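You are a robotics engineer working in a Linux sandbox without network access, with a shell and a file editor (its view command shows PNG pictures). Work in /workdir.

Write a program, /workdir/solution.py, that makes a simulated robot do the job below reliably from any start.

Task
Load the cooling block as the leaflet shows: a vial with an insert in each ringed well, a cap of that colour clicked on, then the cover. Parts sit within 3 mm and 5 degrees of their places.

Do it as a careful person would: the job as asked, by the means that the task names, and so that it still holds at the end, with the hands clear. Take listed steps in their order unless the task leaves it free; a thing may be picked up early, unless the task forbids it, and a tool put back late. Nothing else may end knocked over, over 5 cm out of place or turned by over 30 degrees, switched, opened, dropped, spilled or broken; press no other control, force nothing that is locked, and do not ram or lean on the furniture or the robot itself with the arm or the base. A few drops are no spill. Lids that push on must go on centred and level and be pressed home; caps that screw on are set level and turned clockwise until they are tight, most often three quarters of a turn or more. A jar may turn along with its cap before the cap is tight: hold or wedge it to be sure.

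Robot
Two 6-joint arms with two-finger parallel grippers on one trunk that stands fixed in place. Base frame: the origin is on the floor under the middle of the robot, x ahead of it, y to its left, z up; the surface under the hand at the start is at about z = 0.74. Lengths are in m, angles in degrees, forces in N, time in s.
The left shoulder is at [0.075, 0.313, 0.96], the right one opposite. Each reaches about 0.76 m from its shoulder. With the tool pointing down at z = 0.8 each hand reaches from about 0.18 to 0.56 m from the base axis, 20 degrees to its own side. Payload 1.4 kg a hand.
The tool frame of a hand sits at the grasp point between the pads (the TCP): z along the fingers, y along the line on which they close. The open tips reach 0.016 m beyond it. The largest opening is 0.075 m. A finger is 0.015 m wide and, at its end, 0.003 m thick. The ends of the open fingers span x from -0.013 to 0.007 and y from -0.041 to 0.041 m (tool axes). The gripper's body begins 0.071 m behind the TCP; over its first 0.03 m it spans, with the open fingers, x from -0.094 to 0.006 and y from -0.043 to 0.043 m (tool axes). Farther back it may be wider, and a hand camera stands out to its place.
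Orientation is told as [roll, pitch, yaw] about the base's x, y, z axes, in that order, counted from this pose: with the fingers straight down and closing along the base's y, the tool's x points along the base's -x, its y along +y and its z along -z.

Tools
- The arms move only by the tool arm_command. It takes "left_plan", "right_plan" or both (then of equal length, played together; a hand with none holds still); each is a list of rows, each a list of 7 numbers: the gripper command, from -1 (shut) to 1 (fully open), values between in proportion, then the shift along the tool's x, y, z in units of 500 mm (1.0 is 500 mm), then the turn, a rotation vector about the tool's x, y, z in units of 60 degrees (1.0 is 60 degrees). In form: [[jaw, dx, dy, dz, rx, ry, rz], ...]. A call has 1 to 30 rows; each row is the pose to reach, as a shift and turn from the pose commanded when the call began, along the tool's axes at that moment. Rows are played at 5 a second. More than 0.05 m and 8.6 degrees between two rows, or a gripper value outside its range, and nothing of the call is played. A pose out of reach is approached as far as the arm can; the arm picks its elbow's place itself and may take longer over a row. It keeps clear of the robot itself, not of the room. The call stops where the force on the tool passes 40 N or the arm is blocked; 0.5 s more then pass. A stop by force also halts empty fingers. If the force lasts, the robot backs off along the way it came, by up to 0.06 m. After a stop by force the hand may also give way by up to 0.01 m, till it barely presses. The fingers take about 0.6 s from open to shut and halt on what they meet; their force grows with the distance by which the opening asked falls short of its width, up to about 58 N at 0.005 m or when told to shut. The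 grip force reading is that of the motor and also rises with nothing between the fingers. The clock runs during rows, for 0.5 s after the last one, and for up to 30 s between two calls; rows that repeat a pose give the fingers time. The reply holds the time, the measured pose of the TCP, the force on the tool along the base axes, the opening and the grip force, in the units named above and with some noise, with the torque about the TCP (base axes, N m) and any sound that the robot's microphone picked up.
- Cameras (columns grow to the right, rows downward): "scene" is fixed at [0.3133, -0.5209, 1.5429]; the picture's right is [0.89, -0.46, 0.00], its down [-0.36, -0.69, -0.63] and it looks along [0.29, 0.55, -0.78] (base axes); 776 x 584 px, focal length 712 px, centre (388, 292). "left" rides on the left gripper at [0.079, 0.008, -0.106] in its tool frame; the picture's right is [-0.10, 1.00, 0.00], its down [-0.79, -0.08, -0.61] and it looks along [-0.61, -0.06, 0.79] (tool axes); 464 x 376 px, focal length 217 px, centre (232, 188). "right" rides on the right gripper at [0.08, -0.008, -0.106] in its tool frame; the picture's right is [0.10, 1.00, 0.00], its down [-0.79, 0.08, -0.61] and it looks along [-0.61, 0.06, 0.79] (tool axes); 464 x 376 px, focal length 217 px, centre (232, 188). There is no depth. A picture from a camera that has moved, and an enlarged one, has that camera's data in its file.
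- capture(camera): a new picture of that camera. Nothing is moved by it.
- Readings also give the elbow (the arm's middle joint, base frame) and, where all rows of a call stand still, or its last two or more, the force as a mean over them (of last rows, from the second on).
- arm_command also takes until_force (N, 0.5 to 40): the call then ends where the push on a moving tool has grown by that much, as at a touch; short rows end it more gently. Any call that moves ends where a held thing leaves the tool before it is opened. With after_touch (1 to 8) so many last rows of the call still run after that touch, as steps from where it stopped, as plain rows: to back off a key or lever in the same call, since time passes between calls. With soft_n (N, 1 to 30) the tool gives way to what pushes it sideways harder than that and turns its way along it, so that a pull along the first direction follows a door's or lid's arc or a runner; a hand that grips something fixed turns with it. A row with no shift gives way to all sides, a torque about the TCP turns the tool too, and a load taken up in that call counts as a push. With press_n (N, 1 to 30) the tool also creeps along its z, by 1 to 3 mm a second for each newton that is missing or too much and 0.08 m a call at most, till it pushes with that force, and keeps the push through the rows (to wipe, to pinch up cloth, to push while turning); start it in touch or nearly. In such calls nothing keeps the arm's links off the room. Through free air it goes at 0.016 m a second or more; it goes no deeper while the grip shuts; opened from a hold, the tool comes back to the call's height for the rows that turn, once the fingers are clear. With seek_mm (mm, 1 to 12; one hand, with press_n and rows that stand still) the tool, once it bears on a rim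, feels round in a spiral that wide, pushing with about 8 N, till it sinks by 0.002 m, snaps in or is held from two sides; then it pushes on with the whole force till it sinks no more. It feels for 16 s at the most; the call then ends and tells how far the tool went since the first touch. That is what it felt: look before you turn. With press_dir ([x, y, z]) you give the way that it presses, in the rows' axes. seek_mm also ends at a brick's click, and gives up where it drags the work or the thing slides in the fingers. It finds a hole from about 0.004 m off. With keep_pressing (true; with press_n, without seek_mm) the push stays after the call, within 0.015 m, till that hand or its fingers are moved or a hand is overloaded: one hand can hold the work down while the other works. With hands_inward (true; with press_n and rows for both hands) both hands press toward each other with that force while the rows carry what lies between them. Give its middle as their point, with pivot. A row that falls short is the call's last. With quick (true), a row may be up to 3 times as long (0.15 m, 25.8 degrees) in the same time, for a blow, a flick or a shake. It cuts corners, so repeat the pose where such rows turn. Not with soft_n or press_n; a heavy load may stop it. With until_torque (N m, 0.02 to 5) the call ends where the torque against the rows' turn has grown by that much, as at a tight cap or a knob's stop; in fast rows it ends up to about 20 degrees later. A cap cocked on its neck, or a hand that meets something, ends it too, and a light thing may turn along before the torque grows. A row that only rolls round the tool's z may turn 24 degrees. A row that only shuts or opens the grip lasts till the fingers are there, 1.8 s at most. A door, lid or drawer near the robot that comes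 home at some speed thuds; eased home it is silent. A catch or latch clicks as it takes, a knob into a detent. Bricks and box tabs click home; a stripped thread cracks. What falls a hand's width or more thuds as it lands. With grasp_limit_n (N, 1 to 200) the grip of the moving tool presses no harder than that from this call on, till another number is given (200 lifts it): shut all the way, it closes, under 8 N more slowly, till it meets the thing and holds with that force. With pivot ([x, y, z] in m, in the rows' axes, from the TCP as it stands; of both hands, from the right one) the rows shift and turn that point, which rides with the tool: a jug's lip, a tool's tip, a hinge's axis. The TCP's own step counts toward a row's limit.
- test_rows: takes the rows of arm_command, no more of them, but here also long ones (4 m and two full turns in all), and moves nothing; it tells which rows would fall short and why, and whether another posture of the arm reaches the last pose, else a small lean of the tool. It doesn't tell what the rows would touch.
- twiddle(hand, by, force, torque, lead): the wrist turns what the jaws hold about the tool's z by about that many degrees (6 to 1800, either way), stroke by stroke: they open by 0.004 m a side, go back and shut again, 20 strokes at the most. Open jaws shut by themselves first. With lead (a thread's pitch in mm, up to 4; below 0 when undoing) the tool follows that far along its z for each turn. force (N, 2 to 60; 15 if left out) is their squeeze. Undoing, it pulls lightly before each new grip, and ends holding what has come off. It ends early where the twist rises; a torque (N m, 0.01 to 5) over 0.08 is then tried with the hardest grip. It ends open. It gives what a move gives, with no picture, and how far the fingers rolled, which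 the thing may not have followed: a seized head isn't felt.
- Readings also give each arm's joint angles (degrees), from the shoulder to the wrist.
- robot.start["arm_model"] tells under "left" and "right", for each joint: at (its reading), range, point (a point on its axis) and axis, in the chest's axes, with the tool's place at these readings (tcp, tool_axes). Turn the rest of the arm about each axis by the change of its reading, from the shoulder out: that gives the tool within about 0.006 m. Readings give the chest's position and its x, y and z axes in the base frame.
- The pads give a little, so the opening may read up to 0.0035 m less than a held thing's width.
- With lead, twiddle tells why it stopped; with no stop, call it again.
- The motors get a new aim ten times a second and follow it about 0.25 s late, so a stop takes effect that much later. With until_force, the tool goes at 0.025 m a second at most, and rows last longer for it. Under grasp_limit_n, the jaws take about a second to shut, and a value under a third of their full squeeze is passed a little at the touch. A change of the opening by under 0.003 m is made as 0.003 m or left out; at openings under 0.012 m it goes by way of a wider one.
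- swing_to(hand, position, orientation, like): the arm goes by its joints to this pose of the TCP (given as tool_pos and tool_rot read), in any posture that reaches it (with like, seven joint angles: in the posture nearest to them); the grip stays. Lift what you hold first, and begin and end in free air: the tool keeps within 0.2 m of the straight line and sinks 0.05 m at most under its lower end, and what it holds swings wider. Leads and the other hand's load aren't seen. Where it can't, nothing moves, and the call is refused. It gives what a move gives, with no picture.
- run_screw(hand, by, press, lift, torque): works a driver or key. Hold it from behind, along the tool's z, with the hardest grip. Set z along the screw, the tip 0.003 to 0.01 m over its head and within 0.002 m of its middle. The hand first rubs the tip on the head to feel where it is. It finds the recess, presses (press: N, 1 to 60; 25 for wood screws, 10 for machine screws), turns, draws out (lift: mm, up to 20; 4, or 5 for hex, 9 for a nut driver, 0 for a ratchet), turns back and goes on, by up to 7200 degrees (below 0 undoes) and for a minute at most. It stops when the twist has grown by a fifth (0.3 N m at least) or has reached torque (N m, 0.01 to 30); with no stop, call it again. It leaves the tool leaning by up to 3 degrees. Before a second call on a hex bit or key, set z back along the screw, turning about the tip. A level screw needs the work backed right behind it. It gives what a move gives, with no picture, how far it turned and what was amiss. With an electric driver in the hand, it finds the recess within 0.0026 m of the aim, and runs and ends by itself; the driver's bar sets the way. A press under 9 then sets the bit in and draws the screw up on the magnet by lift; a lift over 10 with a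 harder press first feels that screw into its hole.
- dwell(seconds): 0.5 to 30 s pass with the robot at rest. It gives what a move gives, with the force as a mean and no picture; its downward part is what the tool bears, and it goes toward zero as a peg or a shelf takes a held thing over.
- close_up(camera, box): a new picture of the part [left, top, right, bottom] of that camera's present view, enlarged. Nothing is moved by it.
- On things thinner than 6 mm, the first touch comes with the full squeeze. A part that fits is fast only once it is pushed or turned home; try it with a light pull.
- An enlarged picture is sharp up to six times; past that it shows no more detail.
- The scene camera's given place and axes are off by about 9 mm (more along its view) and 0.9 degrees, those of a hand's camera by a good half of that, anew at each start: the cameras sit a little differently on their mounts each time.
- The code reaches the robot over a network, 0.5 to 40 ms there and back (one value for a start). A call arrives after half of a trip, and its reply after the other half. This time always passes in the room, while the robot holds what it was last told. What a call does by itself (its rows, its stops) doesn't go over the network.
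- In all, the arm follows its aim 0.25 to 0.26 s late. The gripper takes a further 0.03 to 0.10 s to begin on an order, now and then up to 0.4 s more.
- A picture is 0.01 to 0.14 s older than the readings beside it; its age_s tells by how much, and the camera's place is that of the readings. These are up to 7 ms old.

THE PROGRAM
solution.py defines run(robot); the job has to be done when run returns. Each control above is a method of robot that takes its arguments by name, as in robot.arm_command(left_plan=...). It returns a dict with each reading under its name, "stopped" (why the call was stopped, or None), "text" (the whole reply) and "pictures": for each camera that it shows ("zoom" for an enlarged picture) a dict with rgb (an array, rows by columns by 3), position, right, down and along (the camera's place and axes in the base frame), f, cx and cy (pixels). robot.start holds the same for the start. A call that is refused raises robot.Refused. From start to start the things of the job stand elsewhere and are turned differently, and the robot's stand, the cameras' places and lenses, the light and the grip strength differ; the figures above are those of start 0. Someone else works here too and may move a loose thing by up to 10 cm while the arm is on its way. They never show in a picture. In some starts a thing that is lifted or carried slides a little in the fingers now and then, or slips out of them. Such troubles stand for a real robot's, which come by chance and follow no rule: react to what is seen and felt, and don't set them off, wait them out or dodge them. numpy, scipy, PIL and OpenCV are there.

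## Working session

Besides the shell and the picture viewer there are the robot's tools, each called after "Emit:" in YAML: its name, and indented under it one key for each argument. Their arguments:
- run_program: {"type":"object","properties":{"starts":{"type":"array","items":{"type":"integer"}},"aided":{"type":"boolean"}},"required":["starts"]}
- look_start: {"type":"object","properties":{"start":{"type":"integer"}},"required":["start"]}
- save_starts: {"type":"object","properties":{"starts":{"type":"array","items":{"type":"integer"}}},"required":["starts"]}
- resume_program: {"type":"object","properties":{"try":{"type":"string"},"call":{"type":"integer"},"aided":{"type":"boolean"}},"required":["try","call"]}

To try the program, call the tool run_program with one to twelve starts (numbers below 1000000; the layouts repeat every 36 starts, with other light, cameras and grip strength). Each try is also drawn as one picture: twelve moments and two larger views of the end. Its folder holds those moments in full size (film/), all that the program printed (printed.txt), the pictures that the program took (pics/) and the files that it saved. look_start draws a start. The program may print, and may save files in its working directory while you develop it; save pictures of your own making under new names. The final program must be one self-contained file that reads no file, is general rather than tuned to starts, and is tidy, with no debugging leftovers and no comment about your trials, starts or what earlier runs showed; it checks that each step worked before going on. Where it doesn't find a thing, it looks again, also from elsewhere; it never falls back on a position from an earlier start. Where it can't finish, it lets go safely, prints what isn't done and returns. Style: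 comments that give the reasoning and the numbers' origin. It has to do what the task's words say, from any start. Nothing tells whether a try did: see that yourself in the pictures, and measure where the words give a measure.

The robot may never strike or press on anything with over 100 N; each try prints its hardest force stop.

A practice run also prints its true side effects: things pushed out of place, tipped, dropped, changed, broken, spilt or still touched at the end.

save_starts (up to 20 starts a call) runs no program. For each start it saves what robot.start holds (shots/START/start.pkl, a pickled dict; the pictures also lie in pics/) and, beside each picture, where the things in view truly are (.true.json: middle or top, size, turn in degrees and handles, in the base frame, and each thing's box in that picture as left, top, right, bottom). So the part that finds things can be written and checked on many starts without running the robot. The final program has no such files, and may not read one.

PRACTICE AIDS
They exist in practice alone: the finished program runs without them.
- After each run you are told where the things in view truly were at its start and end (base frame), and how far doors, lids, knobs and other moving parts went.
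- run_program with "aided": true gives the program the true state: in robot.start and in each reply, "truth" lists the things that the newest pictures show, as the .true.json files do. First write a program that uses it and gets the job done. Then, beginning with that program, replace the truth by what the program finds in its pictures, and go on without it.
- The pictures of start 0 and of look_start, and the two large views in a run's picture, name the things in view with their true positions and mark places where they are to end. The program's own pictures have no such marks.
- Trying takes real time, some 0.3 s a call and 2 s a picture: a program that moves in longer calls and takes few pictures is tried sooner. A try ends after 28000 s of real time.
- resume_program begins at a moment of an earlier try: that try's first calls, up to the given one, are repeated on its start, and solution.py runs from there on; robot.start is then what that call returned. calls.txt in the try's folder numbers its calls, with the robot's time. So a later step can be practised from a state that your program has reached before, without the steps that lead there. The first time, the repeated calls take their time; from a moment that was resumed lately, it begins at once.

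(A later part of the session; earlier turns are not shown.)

```bash
cd /workdir && cat src/g_parts.py src/h_bench.py
```

```text
# ---------------------------------------------------------------- the small parts

def has_colour(rgb, colour, strictness=1.0):
    """Where a picture has a part's colour; less strictly, also where shade or sheen dulls it."""
    if colour == "black":
        return rgb.max(-1) < 50 / strictness
    if colour == "grey":
        high, low = rgb.max(-1).astype(float), rgb.min(-1).astype(float)
        return (high - low < (0.24 - 0.1 * strictness) * high) & (high > 110 * strictness)
    if colour == "amber":  # glass mirrors the blue board towards its edges, which turns it a pale rose
        return coloured(rgb, "amber", 0.18) | (coloured(rgb, "rose", 0.1) & ~coloured(rgb, "rose", 0.45))
    return coloured(rgb, colour, strictness * {"red": 0.35, "yellow": 0.2, "green": 0.34}[colour])


def part_mask(view, kind, near):
    """The patches of a picture that have a kind's colour and aren't far too large for it."""
    scale = view.pixels_per_metre(near)
    mask = has_colour(view.rgb, kind.colour).astype(np.uint8)
    if kind.colour == "grey":  # mat and table may be grey too, but an insert stands out from them
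        brush = np.ones((int(16 * MM * scale) | 1,) * 2, np.uint8)
        paler = cv2.morphologyEx(view.rgb.min(2), cv2.MORPH_TOPHAT, brush) > 20
        mask &= paler | (cv2.morphologyEx(mask, cv2.MORPH_TOPHAT, brush) > 0)
    mask = cv2.morphologyEx(mask, cv2.MORPH_CLOSE, np.ones((3, 3)))
    _, labels, stats, _ = cv2.connectedComponentsWithStats(mask)
    area = stats[:, cv2.CC_STAT_AREA] / scale ** 2 / (2 * kind.radius * max(kind.length, 2 * kind.radius))
    return mask * ((area > 0.04) & (area < 5))[labels]


def axis_frame(axis, foot):
    return pose(turn(turn_between(UP, axis) if axis[2] > -0.999 else [np.pi, 0, 0]), foot)


class Kind:
    """A kind of part: a solid of revolution, given by its radius at each height. Sizes are given in mm.

    grip_height is where on its axis the pads take it, force how hard, depth how far the hand
    takes its foot past the rim of its place, eye_radius that of the septum or bore in its top.
    """

    def __init__(self, name, colour, profile, grip_height=0.0, force=0.0, depth=0.0, eye_radius=0.0):
        self.name, self.colour, self.force = name, colour, force
        self.heights, self.radii = np.array(profile).T * MM
        self.length, self.radius = self.heights[-1], self.radii.max()
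        self.grip_height, self.depth, self.eye_radius = grip_height * MM, depth * MM, eye_radius * MM
        self.topples_at = np.arctan2(self.radii[0], self.length / 2)

    def radius_at(self, h):
        return np.interp(h, self.heights, self.radii, left=0, right=0)

    def surface(self, spacing, inset=0.0):
        """Rings of points on its side, in its own frame."""
        h = np.linspace(inset, self.length - inset, int(self.length / spacing) + 2)
        return ((self.radius_at(h) - inset)[:, None, None] * circle(8) + h[:, None, None] * UP).reshape(-1, 3)


# Each is taken high enough for the fingertips to stay above what it goes into. A well is 18 mm
# deep; a cap needs about 15 N to snap on, so its grip must hold more than that by friction.
VIAL = Kind("vial", "amber", [(0, 6.8), (0.7, 7.35), (33, 7.35), (35.5, 6.7), (38, 5.4), (39.5, 5.4), (41, 6.15),
                              (43.5, 6.15), (45, 5.5)], grip_height=28, force=20, depth=17)
INSERT = Kind("insert", "grey", [(0, 2.4), (4, 3.95), (41, 3.95)], grip_height=36, force=20, depth=28, eye_radius=2.9)
CAPS = {colour: Kind(colour + " cap", colour, [(0, 7.8), (8, 7.8), (9, 7.0)], grip_height=6, force=40, depth=7.5,
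                     eye_radius=3.1) for colour in CAP_COLOURS}
STOCK = {VIAL: 3, INSERT: 3, **{cap: 1 for cap in CAPS.values()}}


class Part:
    """One part; its frame has the origin in the middle of its foot and z along its axis."""

    def __init__(self, kind, T, bench):
        self.kind, self.T, self.bench = kind, T, bench

    @property
    def axis(self):
        return self.T[:3, 2]

    @property
    def upright(self):
        return self.axis[2] > np.cos(20 * DEG)

    def at(self, height):
        return self.T[:3, 3] + height * self.axis

    @property
    def middle(self):
        return self.at(self.kind.length / 2)

    @property
    def top(self):
        return self.at(self.kind.length)

    def hull(self):
        return self.kind.surface(20 * MM)

    def rim_heights(self):
        """The heights of the lowest and the highest point of its foot."""
        hull = self.hull()
        z = apply(self.T, hull[hull[:, 2] < MM])[:, 2]
        return z.min(), z.max()

    def squared(self, foot):
        """The nearest pose in which it stands fit for its place, with its foot here."""
        return pose(turn(turn_between(self.axis, UP)) @ self.T[:3, :3], foot)

    def looks(self, light):
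        rgb = display(light)
        return 0.3 * has_colour(rgb, self.kind.colour) + 0.7 * has_colour(rgb, self.kind.colour, 0.45)

    def outline(self, T, view):
        kind = self.kind
        eye = apply(inverse(T), view.eye)
        # the two lines where the rays graze its side
        h = np.arange(0.6 * MM, kind.length - 0.3 * MM, 0.8 * MM)
        r = kind.radius_at(h)
        slope = (kind.radius_at(h + 0.1 * MM) - r) / (0.1 * MM)
        cosine = (r + slope * (eye[2] - h)) / max(norm(eye[:2]), 1e-6)
        grazed = np.abs(cosine) < 1
        h, r, slope = (np.tile(v[grazed], 2)[:, None] for v in (h, r, slope))
        angle = bearing(eye) + np.outer([-1, 1], np.arccos(cosine[grazed])).ravel()
        spokes = np.c_[np.cos(angle), np.sin(angle), 0 * angle]
        rows = [np.c_[r * spokes + h * UP, UP + slope * spokes, spokes - slope * UP]]
        # the arcs of its rims where one face is seen and the next is not
        spokes = circle(int(kind.radius / (0.14 * MM)))
        corners = np.c_[np.r_[0, kind.radii, 0], np.r_[0, kind.heights, kind.length]]
        faces = unit(np.diff(corners, axis=0))[:, ::-1] * [1, -1]
        for (radius, height), below, above in zip(corners[1:], faces, faces[1:]):
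            rim = radius * spokes + height * UP
            below, above = (n[0] * spokes + n[1] * UP for n in (below, above))
            turns = ((eye - rim) * below).sum(1) * ((eye - rim) * above).sum(1) < 0
            rows.append(np.c_[rim, np.cross(UP, spokes), unit(below + above)][turns])
        rows = np.concatenate(rows)
        # of these, only what doesn't lie before or behind the part itself
        beside = rows[:, :3] + 0.1 * MM * rows[:, 6:]
        rays = beside[:, None] + np.linspace(-1, 1, 61)[:, None] * kind.length * unit(eye - beside)[:, None]
        rows = rows[~(np.linalg.norm(rays[..., :2], axis=2) < kind.radius_at(rays[..., 2])).any(1)]
        if kind.eye_radius and unit(eye - kind.length * UP)[2] > 0.25:
            rows = np.r_[rows, np.c_[kind.eye_radius * spokes + kind.length * UP, np.cross(UP, spokes), -spokes][::2]]
        rows = rows[~self.bench.covered(apply(T, rows[:, :3]), view.eye)]
        return apply(T, rows[:, :3]), rows[:, 3:6] @ T[:3, :3].T, rows[:, 6:] @ T[:3, :3].T

    def fit(self, views, loose=1.0, height=0.5 * MM):
        """Fits the part to these views as it rests on something whose height is known so well."""
        shifts = np.array([2 * MM * loose, 2 * MM * loose, height])
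        if abs(self.axis[2]) > 0.7:
            freedom = motions(np.eye(3), shifts, [0.7 * DEG, 0.7 * DEG, 0])
        else:  # it can slope only where its ends lie on different things
            slope = 6 * DEG * (np.ptp(self.bench.ground(np.array([self.at(0), self.top]))) > 0)
            freedom = motions(turn(UP * bearing(self.axis)), shifts, [0, slope, 7 * DEG])
        return fit_outline(self, self.T, views, freedom, self.middle, 4.5 * MM * loose)

    def fit_held(self, views, tool):
        """Fits the part as the pads hold it; with more freedom if it seems to have slid along them."""
        best = Fit(self.T, [0], [999])
        for slide in (1, 3, 1):
            shifts, turns = np.array([1.5 * slide, 0.6, 1.5 * slide]) * MM, np.array([1, 2 * slide ** 1.5, 1]) * DEG
            fit = fit_outline(self, best.T, views, motions(tool[:3, :3], shifts, turns), self.at(self.kind.grip_height),
                              4 * MM * slide)
            if fit.evidence > best.evidence + 4:
                best = fit
            if slide == 1 and best.share > 0.85:
                break
        return best

    def reversed(self):
        return Part(self.kind, axis_frame(-self.axis, self.top), self.bench)

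    def prism(self):
        """The room it takes, as seen from above."""
        r, along = self.kind.radius, flat(self.axis) * self.kind.length / 2
        top = max(self.at(0)[2], self.top[2]) + r * norm(flat(self.axis))
        if abs(self.axis[2]) > 0.7:
            return Prism(self.middle, bearing(along), [norm(along), 0], top, r)
        return Prism(self.middle, bearing(along), [norm(along), r], top)

# ---------------------------------------------------------------- the bench

class Prism:
    """A rectangle with rounded corners that stands on the table and has a level top."""

    def __init__(self, middle, yaw, half, top, radius=0.0):
        self.frame = pose(turn(UP * yaw), flat(middle))
        self.half, self.top, self.radius = np.array(half), top, radius

    def beside(self, points):
        """Level distance from its side; below zero inside."""
        d = np.abs((points[..., :2] - self.frame[:2, 3]) @ self.frame[:2, :2]) - self.half
        return np.linalg.norm(np.maximum(d, 0), axis=-1) + np.minimum(d.max(-1), 0) - self.radius

    def gap(self, points):
        return np.maximum(self.beside(points), points[..., 2] - self.top)


BOARD_TOP_Z = TABLE_Z + 8 * MM
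LEAFLET_LEAN = 24 * DEG  # it stands behind the block and the board, and leans back at least so far
HOLE_FLOOR_Z = BOARD_TOP_Z  # in the board's rails and in the block's wells alike


class Board:
    """The blue board; its frame lies on the plate's top, with x along the rails."""

    # Middle (y), half sizes, foot and top of the plate, the vials' rail and the inserts' rail.
    BOXES = np.array([[0, 67.4, 65.4, -8, 0], [36, 59.7, 13, 0, 14], [-8, 56.4, 9.5, 0, 16]]) * MM
    HOLES = {VIAL: np.array([[x, 36, 0] for x in (-45, 0, 45)]) * MM,
             INSERT: np.array([[x, -8, 0] for x in (-45, 0, 45)]) * MM}

    def __init__(self, T):
        self.T = T

    def prisms(self, T=None):
        T = self.T if T is None else T
        return [Prism(apply(T, np.array([0, y, 0])), bearing(T[:3, 0]), [a, b], T[2, 3] + top)
                for y, a, b, _, top in self.BOXES]

    @staticmethod
    def looks(light):
        return coloured(display(light), "blue", 0.22).astype(float)

    def outline(self, T, view):
        eye, edges = apply(inverse(T), view.eye), []
        for y, a, b, foot, top in self.BOXES:
            corners = np.array([[a, y - b, 0], [a, y + b, 0], [-a, y + b, 0], [-a, y - b, 0]])
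            for start, end in zip(corners, np.roll(corners, -1, axis=0)):
                out = unit(np.cross(end - start, UP))
                faces_eye = unit(eye - start) @ out
                if faces_eye > 0:
                    edges.append((start + foot * UP, end + foot * UP, out - UP))
                if faces_eye > 0.15 or (faces_eye <= 0 and foot < 0):  # a rail's far edge hardly shows
                    edges.append((start + top * UP, end + top * UP, out + UP))
        points, tangents, outward = straight_edges(T, edges, 3 * MM)
        seen = ~covered_by(self.prisms(T)[1:], points + 0.3 * MM * outward, view.eye)
        return points[seen], tangents[seen], outward[seen]


def covered_by(prisms, points, eye):
    """Which points lie under or behind one of these prisms, seen from the eye."""
    hidden = np.zeros(points.shape[:-1], bool)
    for prism in prisms:
        rise = np.maximum(prism.top - points[..., 2:], 0) / np.maximum(eye[2] - points[..., 2:], 1e-3)
        for share in (0.5, 1.0):
            hidden |= (rise[..., 0] > 0) & (prism.beside(points + share * rise * (eye - points)) < 0)
    return hidden


def find_board(views, middle, half):
    """The blue board near middle, from its outline in these views; or None."""
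    step = 1.0 * MM
    image, places = views[0].from_above(np.r_[middle[:2], BOARD_TOP_Z], half, step)
    blue = cv2.morphologyEx(coloured(image, "blue", 0.25).astype(np.uint8), cv2.MORPH_OPEN, np.ones((5, 5)))
    best, best_score = None, 0.35
    for contour in cv2.findContours(blue, cv2.RETR_EXTERNAL, cv2.CHAIN_APPROX_SIMPLE)[0]:
        (u, v), sides, angle = cv2.minAreaRect(contour)
        if min(sides) * step < 0.122 or max(sides) * step > 0.152:
            continue
        for quarter in range(4):
            T = pose(turn(UP * (angle + 90 * quarter) * DEG), places[0, 0] + np.array([u, v, 0]) * step)
            freedom = motions(np.eye(3), [3 * MM, 3 * MM, 0], [0, 0, 2 * DEG])
            T = fit_outline(Board(T), T, views, freedom, T[:3, 3], 7 * MM).T
            score = np.mean([seen_from(Board(T), view)[1] for view in views])
            if score > best_score:
                best, best_score = Board(T), score
    return best


def seen_from(board, view):
    """The camera's pose that lays the board's outline on the picture, and how well it lies."""
    freedom = motions(np.eye(3), [1.2 * MM, 1.2 * MM, 0.8 * MM], [0.25 * DEG] * 3)
    fit = fit_outline(board, board.T, [view], freedom, view.eye + 0.13 * view.camera[:3, 2], 3 * MM)
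    return board.T @ inverse(fit.T) @ view.camera, fit.share


class Bench:
    """What is known of the things on the table."""

    def __init__(self):
        self.block = None
        self.rings = {}  # for each colour, the number of the well that it rings
        self.board = None
        self.parts = []
        self.wall_x = np.inf

    def block_prisms(self):
        middle, yaw = self.block[:3, 3], bearing(self.block[:3, 0])
        return [Prism(middle, yaw, [71 * MM, 50 * MM], TABLE_Z + 8 * MM), Prism(middle, yaw, [64 * MM, 43 * MM], BLOCK_TOP_Z)]

    def fixtures(self):
        return self.block_prisms() + (self.board.prisms() if self.board else [])

    def slide_board(self, T):
        """The board has slid to T, and what is on it with it."""
        for part in self.parts:
            if self.board.prisms()[0].beside(part.middle) < 0:
                part.T = T @ inverse(self.board.T) @ part.T
        self.board.T = T

    def clearance(self, points, without=()):
        """The least gap between each set of points and all that stands on the table.

        A brush with the top of something heavy does no harm, so that gap counts more.
        """
        wall = (self.wall_x - points[..., 0]) * np.cos(LEAFLET_LEAN) + (points[..., 2] - TABLE_Z) * np.sin(LEAFLET_LEAN)
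        gap = np.minimum(3 * (points[..., 2] - TABLE_Z), wall)
        for prism in self.fixtures():
            gap = np.minimum(gap, np.maximum(prism.beside(points), 3 * (points[..., 2] - prism.top)))
        for part in self.parts:
            if part not in without:
                gap = np.minimum(gap, part.prism().gap(points))
        return gap.min(-1)

    def covered(self, points, eye):
        return covered_by(self.fixtures(), points, eye)

    def ground(self, points, radius=0.0):
        """The height of what a thing with a foot of this radius would rest on at these places."""
        z = np.full(points.shape[:-1], TABLE_Z)
        for prism in self.fixtures():
            z = np.where(prism.beside(points) < radius, np.maximum(z, prism.top), z)
        return z

    def holes(self, kind):
        """The feet of the holes that take this kind of part."""
        feet = [apply(self.block, WELLS)] if kind in (VIAL, INSERT) else []
        if self.board and kind in Board.HOLES:
            feet.append(apply(self.board.T, Board.HOLES[kind]))
        return flat(np.concatenate(feet + [np.zeros((0, 3))])) + HOLE_FLOOR_Z * UP

    def postures(self, kind, places):
        """The ways a part can rest with its middle over these places: its axis, and its feet."""
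        holes = self.holes(kind)[:, None] + np.r_[[0 * UP], 1.5 * MM * circle(6)]
        yield UP, np.r_[holes.reshape(-1, 3), flat(places) + self.ground(places, kind.radius / 2)[:, None] * UP]
        for axis in circle(24)[:12]:
            ends = places[:, None] + np.array([[-0.3], [0], [0.3]]) * kind.length * axis
            z = self.ground(ends).max(1) + kind.radius
            yield axis, flat(places) + z[:, None] * UP - kind.length / 2 * axis

    def search(self, kind, views, middle, half, count):
        """Up to count parts of a kind near middle, by how their bodies cover that colour in all views."""
        masks = [np.dstack([part_mask(view, kind, middle), 1 - view.hidden]).astype(np.float32) for view in views]
        for mask, view in zip(masks, views):
            for ring in apply(self.block, WELLS[list(self.rings.values()), None] + 12 * MM * circle(12)):
                mask[..., 0] *= kind is VIAL or 1 - view.shadow(ring)  # a ring would pass for a cap
            for part in self.parts:
                mask[..., 0] *= part.kind is not kind or 1 - view.shadow(apply(part.T, kind.surface(8 * MM, -1.5 * MM)))
        g = np.arange(-half, half, 2 * MM)
        grid = flat(middle) + np.stack(np.meshgrid(g, g, [0.0]), -1)[:, :, 0]
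        near = np.zeros(grid.shape[:2], bool)
        for height in {kind.radius, kind.length / 2}:
            points = grid + (self.ground(grid)[..., None] + height) * UP
            near |= sum(sample(cv2.dilate(mask, np.ones((5, 5))), view.project(points))[..., 0] > 0.5
                        for mask, view in zip(masks, views)) >= min(len(views), 2)
        if kind is INSERT:  # the block's own grey would pass for one
            near &= self.block_prisms()[0].beside(grid) > 4 * MM
        blinds = self.fixtures()[1:]

        def cover(points, blinds):
            """The shares of these points that are seen, and seen in colour."""
            seen = hits = 0
            for mask, view in zip(masks, views):
                hit, valid = np.moveaxis(sample(mask, view.project(points)), -1, 0)
                valid = valid * ~covered_by(blinds, points, view.eye)
                seen, hits = seen + valid.mean(1) / len(views), hits + (hit * valid).mean(1) / len(views)
            return seen, hits

        body = kind.surface(8 * MM, 0.8 * MM)
        halo = np.c_[body[:, :2] * 2.0, kind.length / 2 + (body[:, 2] - kind.length / 2) * 1.5]
        guesses = []
        for axis, feet in self.postures(kind, grid[near][:6000]):
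            R = axis_frame(axis, 0 * UP)[:3, :3]
            if len(feet):
                seen, hits = cover(feet[:, None] + body[::3] @ R.T, blinds if axis is UP else [])
                share = hits / (seen + 0.03)
                guesses += [pose(R, feet[k]) for k in np.argsort(-share)[:250] if share[k] > 0.35]
        found, guesses = [], np.array(guesses)
        for _ in range(count + 3):
            if not len(guesses) or len(found) == count:
                break
            (seen, hits), (around, spill) = (cover(shape @ guesses[:, :3, :3].swapaxes(1, 2) + guesses[:, None, :3, 3], blinds)
                                             for shape in (body, halo))
            score = hits / (seen + 0.05) - 0.7 * spill / (around + 0.05)
            if score.max() < 0.45:
                break
            # The outline decides between standing and lying there, and which end is which.
            middles = guesses[:, :3, 3] + kind.length / 2 * guesses[:, :3, 2]
            rivals = (np.linalg.norm(middles - middles[score.argmax()], axis=1) < 12 * MM) & (score > score.max() - 0.35)
            standing = guesses[:, 2, 2] > 0.5
            parts = [Part(kind, guesses[group][score[group].argmax()], self)
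                     for group in (rivals & standing, rivals & ~standing) if group.any()]
            parts += [part.reversed() for part in parts if not part.upright or kind is not INSERT]
            best = max((part.fit(views) for part in parts), key=lambda fit: fit.evidence)
            if best.share > 0.45:
                found.append(Part(kind, best.T, self))
            guesses, score = guesses[~rivals], score[~rivals]
            for mask, view in zip(masks, views):
                mask[..., 0] *= 1 - view.shadow(apply(best.T, kind.surface(8 * MM, -1.0 * MM)))
            guesses = guesses[score > 0.2]
        return found
```

```bash
cd /workdir && cat src/h_cover.py src/j_lookout.py
```

```text
# ---------------------------------------------------------------- the cover

KNOB = Kind("knob", "black", [(0, 8.8), (18, 8.8)])
COVER = Kind("cover", None, [(0, 8.8), (71, 8.8)], grip_height=62.5, force=30, depth=18)  # the hand meets only the knob


class Cover(Part):
    """The clear cover, with x along its length."""

    HALF, HEIGHT, WALL = np.array([68, 47]) * MM, 53 * MM, 3 * MM
    looks = None

    def __init__(self, T, bench):
        super().__init__(COVER, T, bench)

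    def corners(self, inset=0.0):
        return np.c_[(self.HALF - inset) * [[1, -1], [1, 1], [-1, 1], [-1, -1]], np.zeros(4)]

    def hull(self):
        return np.r_[self.corners(), self.corners() + self.HEIGHT * UP]

    def squared(self, foot):
        yaw = bearing(self.T[:3, 0])
        return pose(turn(UP * (yaw + wrap(bearing(self.bench.block[:3, 0]) - yaw, np.pi))), foot)

    def knob(self, T=None):
        return Part(KNOB, (self.T if T is None else T) @ pose(np.eye(3), self.HEIGHT * UP), self.bench)

    def outline(self, T, view):
        """The walls' outer and inner edges both show; with the outer ones alone it could be fitted a wall off."""
        eye, edges = apply(inverse(T), view.eye), []
        for inset in (0, self.WALL):
            top, corners = (self.HEIGHT - inset) * UP, self.corners(inset)
            for start, end in zip(corners, np.roll(corners, -1, axis=0)):
                out = unit(np.cross(end - start, UP))
                edges.append((start + top, end + top, out + UP))
                if not inset:
                    edges.append((start, start + top, start))
                if inset or (eye - start) @ out > 0:
                    edges.append((start, end, out - UP))
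        knob = self.knob(T)
        return tuple(np.r_[a, b[::2]] for a, b in zip(straight_edges(T, edges, 3 * MM), knob.outline(knob.T, view)))

    def prism(self):
        return Prism(self.T[:3, 3], bearing(self.T[:3, 0]), self.HALF + 3 * MM, apply(self.T, self.hull())[:, 2].max())

    def fit_from(self, T, views, spread):
        """One fit from T. It is turned about its knob, whose place is known best."""
        freedom = motions(np.eye(3), spread[:3], spread[3:])
        return fit_outline(self, T, views, freedom, self.knob(T).middle, 2 * spread[0] + 0.1 * spread[3:].max())

    def fit(self, views, loose=1.0, height=1.5 * MM):
        """The best of several fits from round about, since its many parallel edges mislead a single one."""
        spread = np.r_[1.5 * MM * loose, 1.5 * MM * loose, height, [1.2 * DEG * loose] * 3]
        best = self.fit_from(self.T, views, spread)
        for k, x in enumerate(np.random.default_rng(0).normal(size=(12, 6))):
            start = nudged(self.T, x * spread, self.knob().middle) if k < 8 else nudged(best.T, 0.4 * x * spread)
            best = max(best, self.fit_from(start, views, 0.7 * spread), key=lambda fit: fit.evidence)
        return best

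    def fit_held(self, views, tool):
        fit = self.fit(views, 0.8)
        return fit if fit.share > 0.6 else max(fit, self.fit(views, 2.5, 4 * MM), key=lambda fit: fit.evidence)


def find_cover(views, middle, half, bench):
    """The cover near middle; or None. Its knob is what all views show as black at the same height."""
    step, dark = 1.0 * MM, []
    for view in views:
        image, places = view.from_above(np.r_[middle[:2], TABLE_Z + 69 * MM], half, step)
        grey = cv2.GaussianBlur(image.max(2), (0, 0), 2)
        around = cv2.morphologyEx(grey, cv2.MORPH_CLOSE, cv2.getStructuringElement(cv2.MORPH_ELLIPSE, (27, 27)))
        spot = cv2.GaussianBlur(1 - (grey + 10.0) / (around + 10.0), (0, 0), 3)
        dark.append(np.where(view.shows(view.project(places)), spot, np.nan))
    seen = (~np.isnan(dark)).sum(0)
    dark = np.where(seen >= min(len(views), 2), np.fmin.reduce(dark), 0)
    dark[bench.block_prisms()[0].beside(places) < 30 * MM] = 0
    peaks = np.argwhere((dark == ndimage.maximum_filter(dark, 25)) & (dark > 0.2))
    for v, u in sorted(peaks, key=lambda at: -dark[tuple(at)])[:3]:
        knob = Cover(pose(np.eye(3), places[v, u] - 62 * MM * UP), bench).knob()
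        for view in views:  # one at a time, as the cameras' places disagree by some millimetres
            freedom = motions(np.eye(3), [2.5 * MM, 2.5 * MM, 0], [2 * DEG, 2 * DEG, 0])
            foot = fit_outline(knob, knob.T, [view], freedom, knob.middle, 6 * MM).T[:3, 3] - Cover.HEIGHT * UP
            cover, spread = Cover(np.eye(4), bench), np.r_[[1.5 * MM] * 3, 2.5 * DEG, 2.5 * DEG, 4 * DEG]
            cover.T = max((cover.fit_from(pose(turn(UP * yaw * DEG), foot), [view], spread) for yaw in range(0, 180, 12)),
                          key=lambda fit: fit.evidence).T
            fit = cover.fit([view], 1.5)
            if fit.share > 0.68 and fit.agree.sum() > 200:
                return Cover(fit.T, bench)
    return None

# ---------------------------------------------------------------- finding things

class Lookout:
    """The two hands as cameras, and what they have found."""

    def __init__(self, robot):
        self.robot = robot
        self.left, self.right = Arm(robot, "left"), Arm(robot, "right")
        self.bench = Bench()
        self.loaded = {}  # for each colour, the parts that are in its well, from the bottom up
        self.watcher = None  # the arm that is parked to watch the block

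    def log(self, *a):
        pass

    def other(self, arm):
        return self.right if arm is self.left else self.left

    def beside_block(self, x, y):
        return flat(self.bench.block[:3, 3]) + [x, y, TABLE_Z]

    # -- placing the cameras

    def visit(self, arm, point, swing, lean):
        """Swings the TCP to a point, turned by swing from the arm's own direction and leaning as the reach needs."""
        for more in (0, 5, 10, 15, 20):
            T = pose(leaning(bearing(point - arm.shoulder) + swing * DEG, (lean + more) * DEG), point)
            if arm.joints_for(T) is not None:
                self.make_room(arm, T)
                try:
                    self.leave_for(arm, T)
                    return True
                except self.robot.Refused:
                    break
        return False

    def leave_for(self, arm, T):
        if arm is self.watcher:
            self.watcher = None
        arm.rise()
        arm.swing(T)

    def park(self, arm):
        """High up before its own shoulder, out of the way."""
        self.leave_for(arm, pose(leaning(0, 0), [0.36, 1.1 * arm.shoulder[1], 0.98]))

    def make_room(self, arm, T):
        """Parks the other hand if this one would come near it at T."""
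        hand = hand_points(FULL_OPENING)[::6]
        if np.linalg.norm(apply(T, hand)[:, None] - apply(self.other(arm).tool, hand), axis=2).min() < 70 * MM:
            self.park(self.other(arm))

    def watch(self, arm):
        """Parks a hand low beside the block, where it sees the wells from another side than the working hand."""
        if self.watcher is not arm:
            side = np.sign(arm.shoulder[1])
            T = pose(leaning(-side * 35 * DEG, 33 * DEG), self.beside_block(-0.153, side * 0.116) + 0.106 * UP)
            self.make_room(arm, T)
            self.leave_for(arm, T)
            arm.set_jaws(FULL_OPENING)  # clears its camera's view
            self.sight(arm)
            self.watcher = arm

    def views_of(self, arm, middle, half):
        """Pictures of a place from three sides."""
        ahead = heading(bearing(middle - arm.shoulder))
        views = []
        for side in (0, -1, 1):
            point = middle + 0.17 * UP - 0.02 * ahead + side * 0.06 * np.cross(UP, ahead)
            if self.visit(arm, point, -25 * side, 3) or self.visit(arm, point - 0.06 * ahead, -20 * side, 10):
                views.append(self.look(arm, middle, half))
        return views

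    def look(self, arm, point, half):
        """A close-up in which what either hand covers is marked as hidden."""
        view = arm.look(point, half)
        self.other(arm).hide_hand(view, self.other(arm).tool)
        return view

    # -- the block and the arms' errors

    def spot_block(self, arm, about):
        """Looks down from high up till the block's wells and its three rings show.

        Gives its pose and rings, and the view with the camera's pose as that block shows it.
        """
        side = np.sign(arm.shoulder[1])
        for x, y in ((-0.07, 0.12), (-0.09, 0.0), (-0.05, 0.22), (-0.15, 0.05)):
            point = np.array([about[0] + x, about[1] + side * y, 0.95])
            for across in (-0.12, 0.0, -0.24) if self.visit(arm, point, 5 * side, 5) else ():
                middle = np.array([point[0] + 0.08, point[1] + side * across, BLOCK_TOP_Z])
                view = self.look(arm, middle, 0.16)
                found = find_block(view, middle, 0.16)
                if found:
                    block, spots, wells = found
                    arm.trust(view, camera_from_spots(view, spots, wells, block))
                    view = self.look(arm, block[:3, 3], 0.09)
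                    camera = register(view, block, slack=6 * MM)
                    if camera is not None:
                        view.camera = camera
                        rings = ring_colours(view, block)
                        if len(set(rings.values())) == 3:
                            return block, rings, view
                    arm.bias = np.eye(4)
        raise Trouble("the block with its three rings wasn't found")

    def sight(self, arm):
        """One sighting of the block for the arm's error model; tells whether there was one."""
        block, rings = self.bench.block, self.bench.rings
        for half in (0.09, 0.13) if arm.sightings else (0.13, 0.1, 0.17):
            view = self.look(arm, block[:3, 3], half)
            found = find_block(view, block[:3, 3], 0.16) if len(arm.sightings) < 4 else None
            if found:  # the model may still miss by more than a well's pitch
                view.camera = camera_from_spots(view, found[1], found[2] * np.sign(found[0][:3, 0] @ block[:3, 0]), block)
            view.camera = self.registered(view, 6 * MM)
            if view.camera is not None:
                arm.learn(view.q, view.camera)
                if len(arm.sightings) < 4:
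                    arm.cast = arm.cast * colour_cast(view, block)
                return True
        self.log("no sighting", arm.side)
        return False

    def registered(self, view, slack):
        """The true pose of a view's camera as the block shows it; None if the block doesn't show where it should."""
        bench, first, hidden = self.bench, view.camera, view.hidden
        for part in bench.parts + [arm.held for arm in (self.left, self.right) if arm.held]:
            if part.kind is not COVER:
                view.hide(apply(part.T, part.hull()), 1.0 * MM)
        view.camera = camera = register(view, bench.block, bench.rings.values(), slack)
        agree = camera is not None and rings_agree(view, bench.block, bench.rings)
        view.camera, view.hidden = first, hidden
        return camera if agree else None

    def find_fingers(self, arm):
        """Finds where the fingertips truly are before the camera; tells whether they showed."""
        view = arm.look(apply(arm.tool, np.array([0, 0, 8 * MM])), 0.052)
        view.camera, view.hidden[:] = arm.mount, 0
        freedom = motions(np.eye(3), [5 * MM] * 3, [0, 0, 0.4 * DEG])
        fit = fit_outline(Fingers(arm.width), np.eye(4), [view], freedom, np.zeros(3), 11 * MM)
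        self.log("fingers", arm.side, fit.share, difference(fit.T, np.eye(4)) * 1000)
        if fit.share > 0.7:
            arm.seat = inverse(fit.T) @ arm.mount
        return fit.share > 0.7

    def calibrate(self, arm, stances):
        """Shows the arm the block from several stances, coming lower as its errors become known."""
        fingers = False
        for offset, swing, lean in stances:
            point = self.bench.block[:3, 3] + offset
            point[2] = max(point[2], 0.93 - 0.04 * len(arm.sightings))
            if self.visit(arm, point, swing, lean):
                self.sight(arm)
                fingers = fingers or (lean > 20 and self.find_fingers(arm))  # leaning, they show against the leaflet
        if len(arm.sightings) < 3 or not fingers:
            raise Trouble(f"the {arm.side} hand's true place couldn't be measured")

    def get_bearings(self):
        """Finds the block, and measures both arms against it."""
        bench = self.bench
        for arm in (self.right, self.left):
            arm.sightings, arm.errors = [], 0 * arm.errors
        self.park(self.right)
        bench.block, bench.rings, view = self.spot_block(self.left, (0.51, 0.0))  # the middle of what both arms reach
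        self.left.learn(view.q, view.camera)
        self.calibrate(self.left, [((-0.05, 0.06, 0.12), 0, 20), ((-0.03, 0, 0.08), -15, 32), ((-0.03, 0.03, 0.08), 25, 28),
                                   ((-0.18, 0.12, 0.08), 0, 20), ((0, 0.22, 0.08), -45, 25), ((-0.05, 0.2, 0.16), -25, 5)])
        bench.block = self.left.rebase() @ bench.block
        bench.wall_x = bench.block[0, 3] + 0.095
        self.log("block", bench.block[:3, 3] * 1000, bearing(bench.block[:3, 0]) / DEG, len(self.left.sightings))
        self.calibrate(self.right, [((-0.1, -0.1, 0.18), 0, 10), ((-0.08, -0.07, 0.13), 0, 25), ((-0.05, -0.17, 0.14), 25, 10),
                                    ((-0.03, 0, 0.1), -15, 34), ((-0.08, -0.05, 0.1), 20, 30)])

    def follow_block(self, arm):
        """Makes sure of the block's place; if it has been moved, what stands in it has gone with it."""
        bench = self.bench
        self.watch(arm)
        if self.registered(self.look(arm, bench.block[:3, 3], 0.09), 3 * MM) is not None:
            return
        block, rings, view = self.spot_block(arm, bench.block[:3, 3])
        block = arm.camera_at(view.q)[0] @ inverse(view.camera) @ block
        turned = 0 if rings == bench.rings else np.pi  # its frame may have come out the other way round
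        block = pose(turn(UP * (bearing(block[:3, 0]) + turned)), flat(block[:3, 3]) + BLOCK_TOP_Z * UP)
        self.log("block moved", difference(block, bench.block) * 1000)
        for part in sum(self.loaded.values(), []):
            part.T = block @ inverse(bench.block) @ part.T
        bench.block, arm.bias = block, np.eye(4)

    def look_both(self, arm, point, half):
        """Close-ups of a point over the block from both hands, each placed by the wells that it shows."""
        views, placed = [], 0
        for camera_arm in (arm, self.other(arm)):
            view = self.look(camera_arm, point, half)
            camera = self.registered(view, 3 * MM)
            if camera is None:
                camera = self.registered(view, 7 * MM)
            if camera is not None:
                camera_arm.trust(view, camera)
                placed += 1
            else:
                self.log("no registration", camera_arm.side)
            views.append(view)
        if not placed:
            raise Trouble("the block isn't where it was")
        return views

    # -- the loose things

    def loose(self, kind):
        return [part for part in self.bench.parts if part.kind is kind and part not in sum(self.loaded.values(), [])]

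    def anchor(self, arm, view, point):
        """Finds the board in a view of a point on or beside it, and tells whether it showed.

        A level shift counts as the board's own, since it slides easily; a change of height or tilt is the arm's error.
        """
        bench = self.bench
        if not bench.board or bench.board.prisms()[0].beside(point) > 30 * MM:
            return False
        freedom = motions(np.eye(3), [2.5 * MM, 2.5 * MM, 0.8 * MM], [0.25 * DEG, 0.25 * DEG, 1.2 * DEG])
        fit = fit_outline(bench.board, bench.board.T, [view], freedom, bench.board.T[:3, 3], 7 * MM)
        self.log("board", fit.share, fit.visible, difference(fit.T, bench.board.T) * 1000)
        if fit.share < 0.5 or fit.agree.sum() < 40:
            return False
        level = pose(turn(UP * bearing(fit.T[:3, 0])), flat(fit.T[:3, 3]) + BOARD_TOP_Z * UP)
        arm.trust(view, level @ inverse(fit.T) @ view.camera)
        bench.slide_board(level)
        return True

    def survey(self, middle):
        """Looks for the missing small parts round middle. If the board is there, all on and near it is noted anew."""
        bench, half = self.bench, 0.15
        views = self.views_of(self.left, middle, half + 0.02)
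        if not views:
            return
        board = find_board(views, middle, half + 0.01)
        if board and bench.board:
            bench.slide_board(board.T)
        bench.board = bench.board or board
        for view in views:
            camera, share = seen_from(board, view) if board else (None, 0)
            camera = camera if share > 0.5 else self.registered(view, 5 * MM)
            view.camera = view.camera if camera is None else camera
        for kind, count in STOCK.items():
            for part in self.loose(kind):
                if board and np.abs(part.middle - middle)[:2].max() < half - 0.02:
                    bench.parts.remove(part)
            missing = count - sum(part.kind is kind for part in bench.parts)
            bench.parts += bench.search(kind, views, middle, half, missing) if missing > 0 else []
        self.log("survey", middle, bool(board), [(p.kind.name, round(p.axis[2], 1), p.middle.round(3).tolist())
                                                 for kind in STOCK for p in self.loose(kind)])

    def survey_for_cover(self, middle):
        views = self.views_of(self.right, middle + 0.04 * UP, 0.19)
        cover = find_cover(views, middle, 0.17, self.bench) if views else None
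        self.bench.parts += [cover] if cover else []
        self.log("cover", middle, cover and (cover.T[:3, 3] * 1000, bearing(cover.T[:3, 0]) / DEG, np.arccos(cover.axis[2]) / DEG))

    def find(self, kind, last_seen=None):
        """The loose parts of a kind. While one is missing, the table is searched from the likeliest place outwards."""
        side = -1 if kind is COVER else 1  # the small parts are laid out to the block's left, the cover to its right
        places = [self.beside_block(x, side * y) for x, y in
                  ((0, 0.2), (0, 0.02), (-0.18, 0.12), (-0.04, 0.17), (-0.05, 0.34), (-0.18, -0.1), (-0.18, 0.34), (0, -0.15))]
        for middle in ([] if last_seen is None else [flat(last_seen) + TABLE_Z * UP]) + places:
            if sum(part.kind is kind for part in self.bench.parts) >= STOCK.get(kind, 1):
                break
            (self.survey_for_cover if kind is COVER else self.survey)(middle)
        if not self.loose(kind):
            raise Trouble(f"no {kind.name} was found")
        return self.loose(kind)
```

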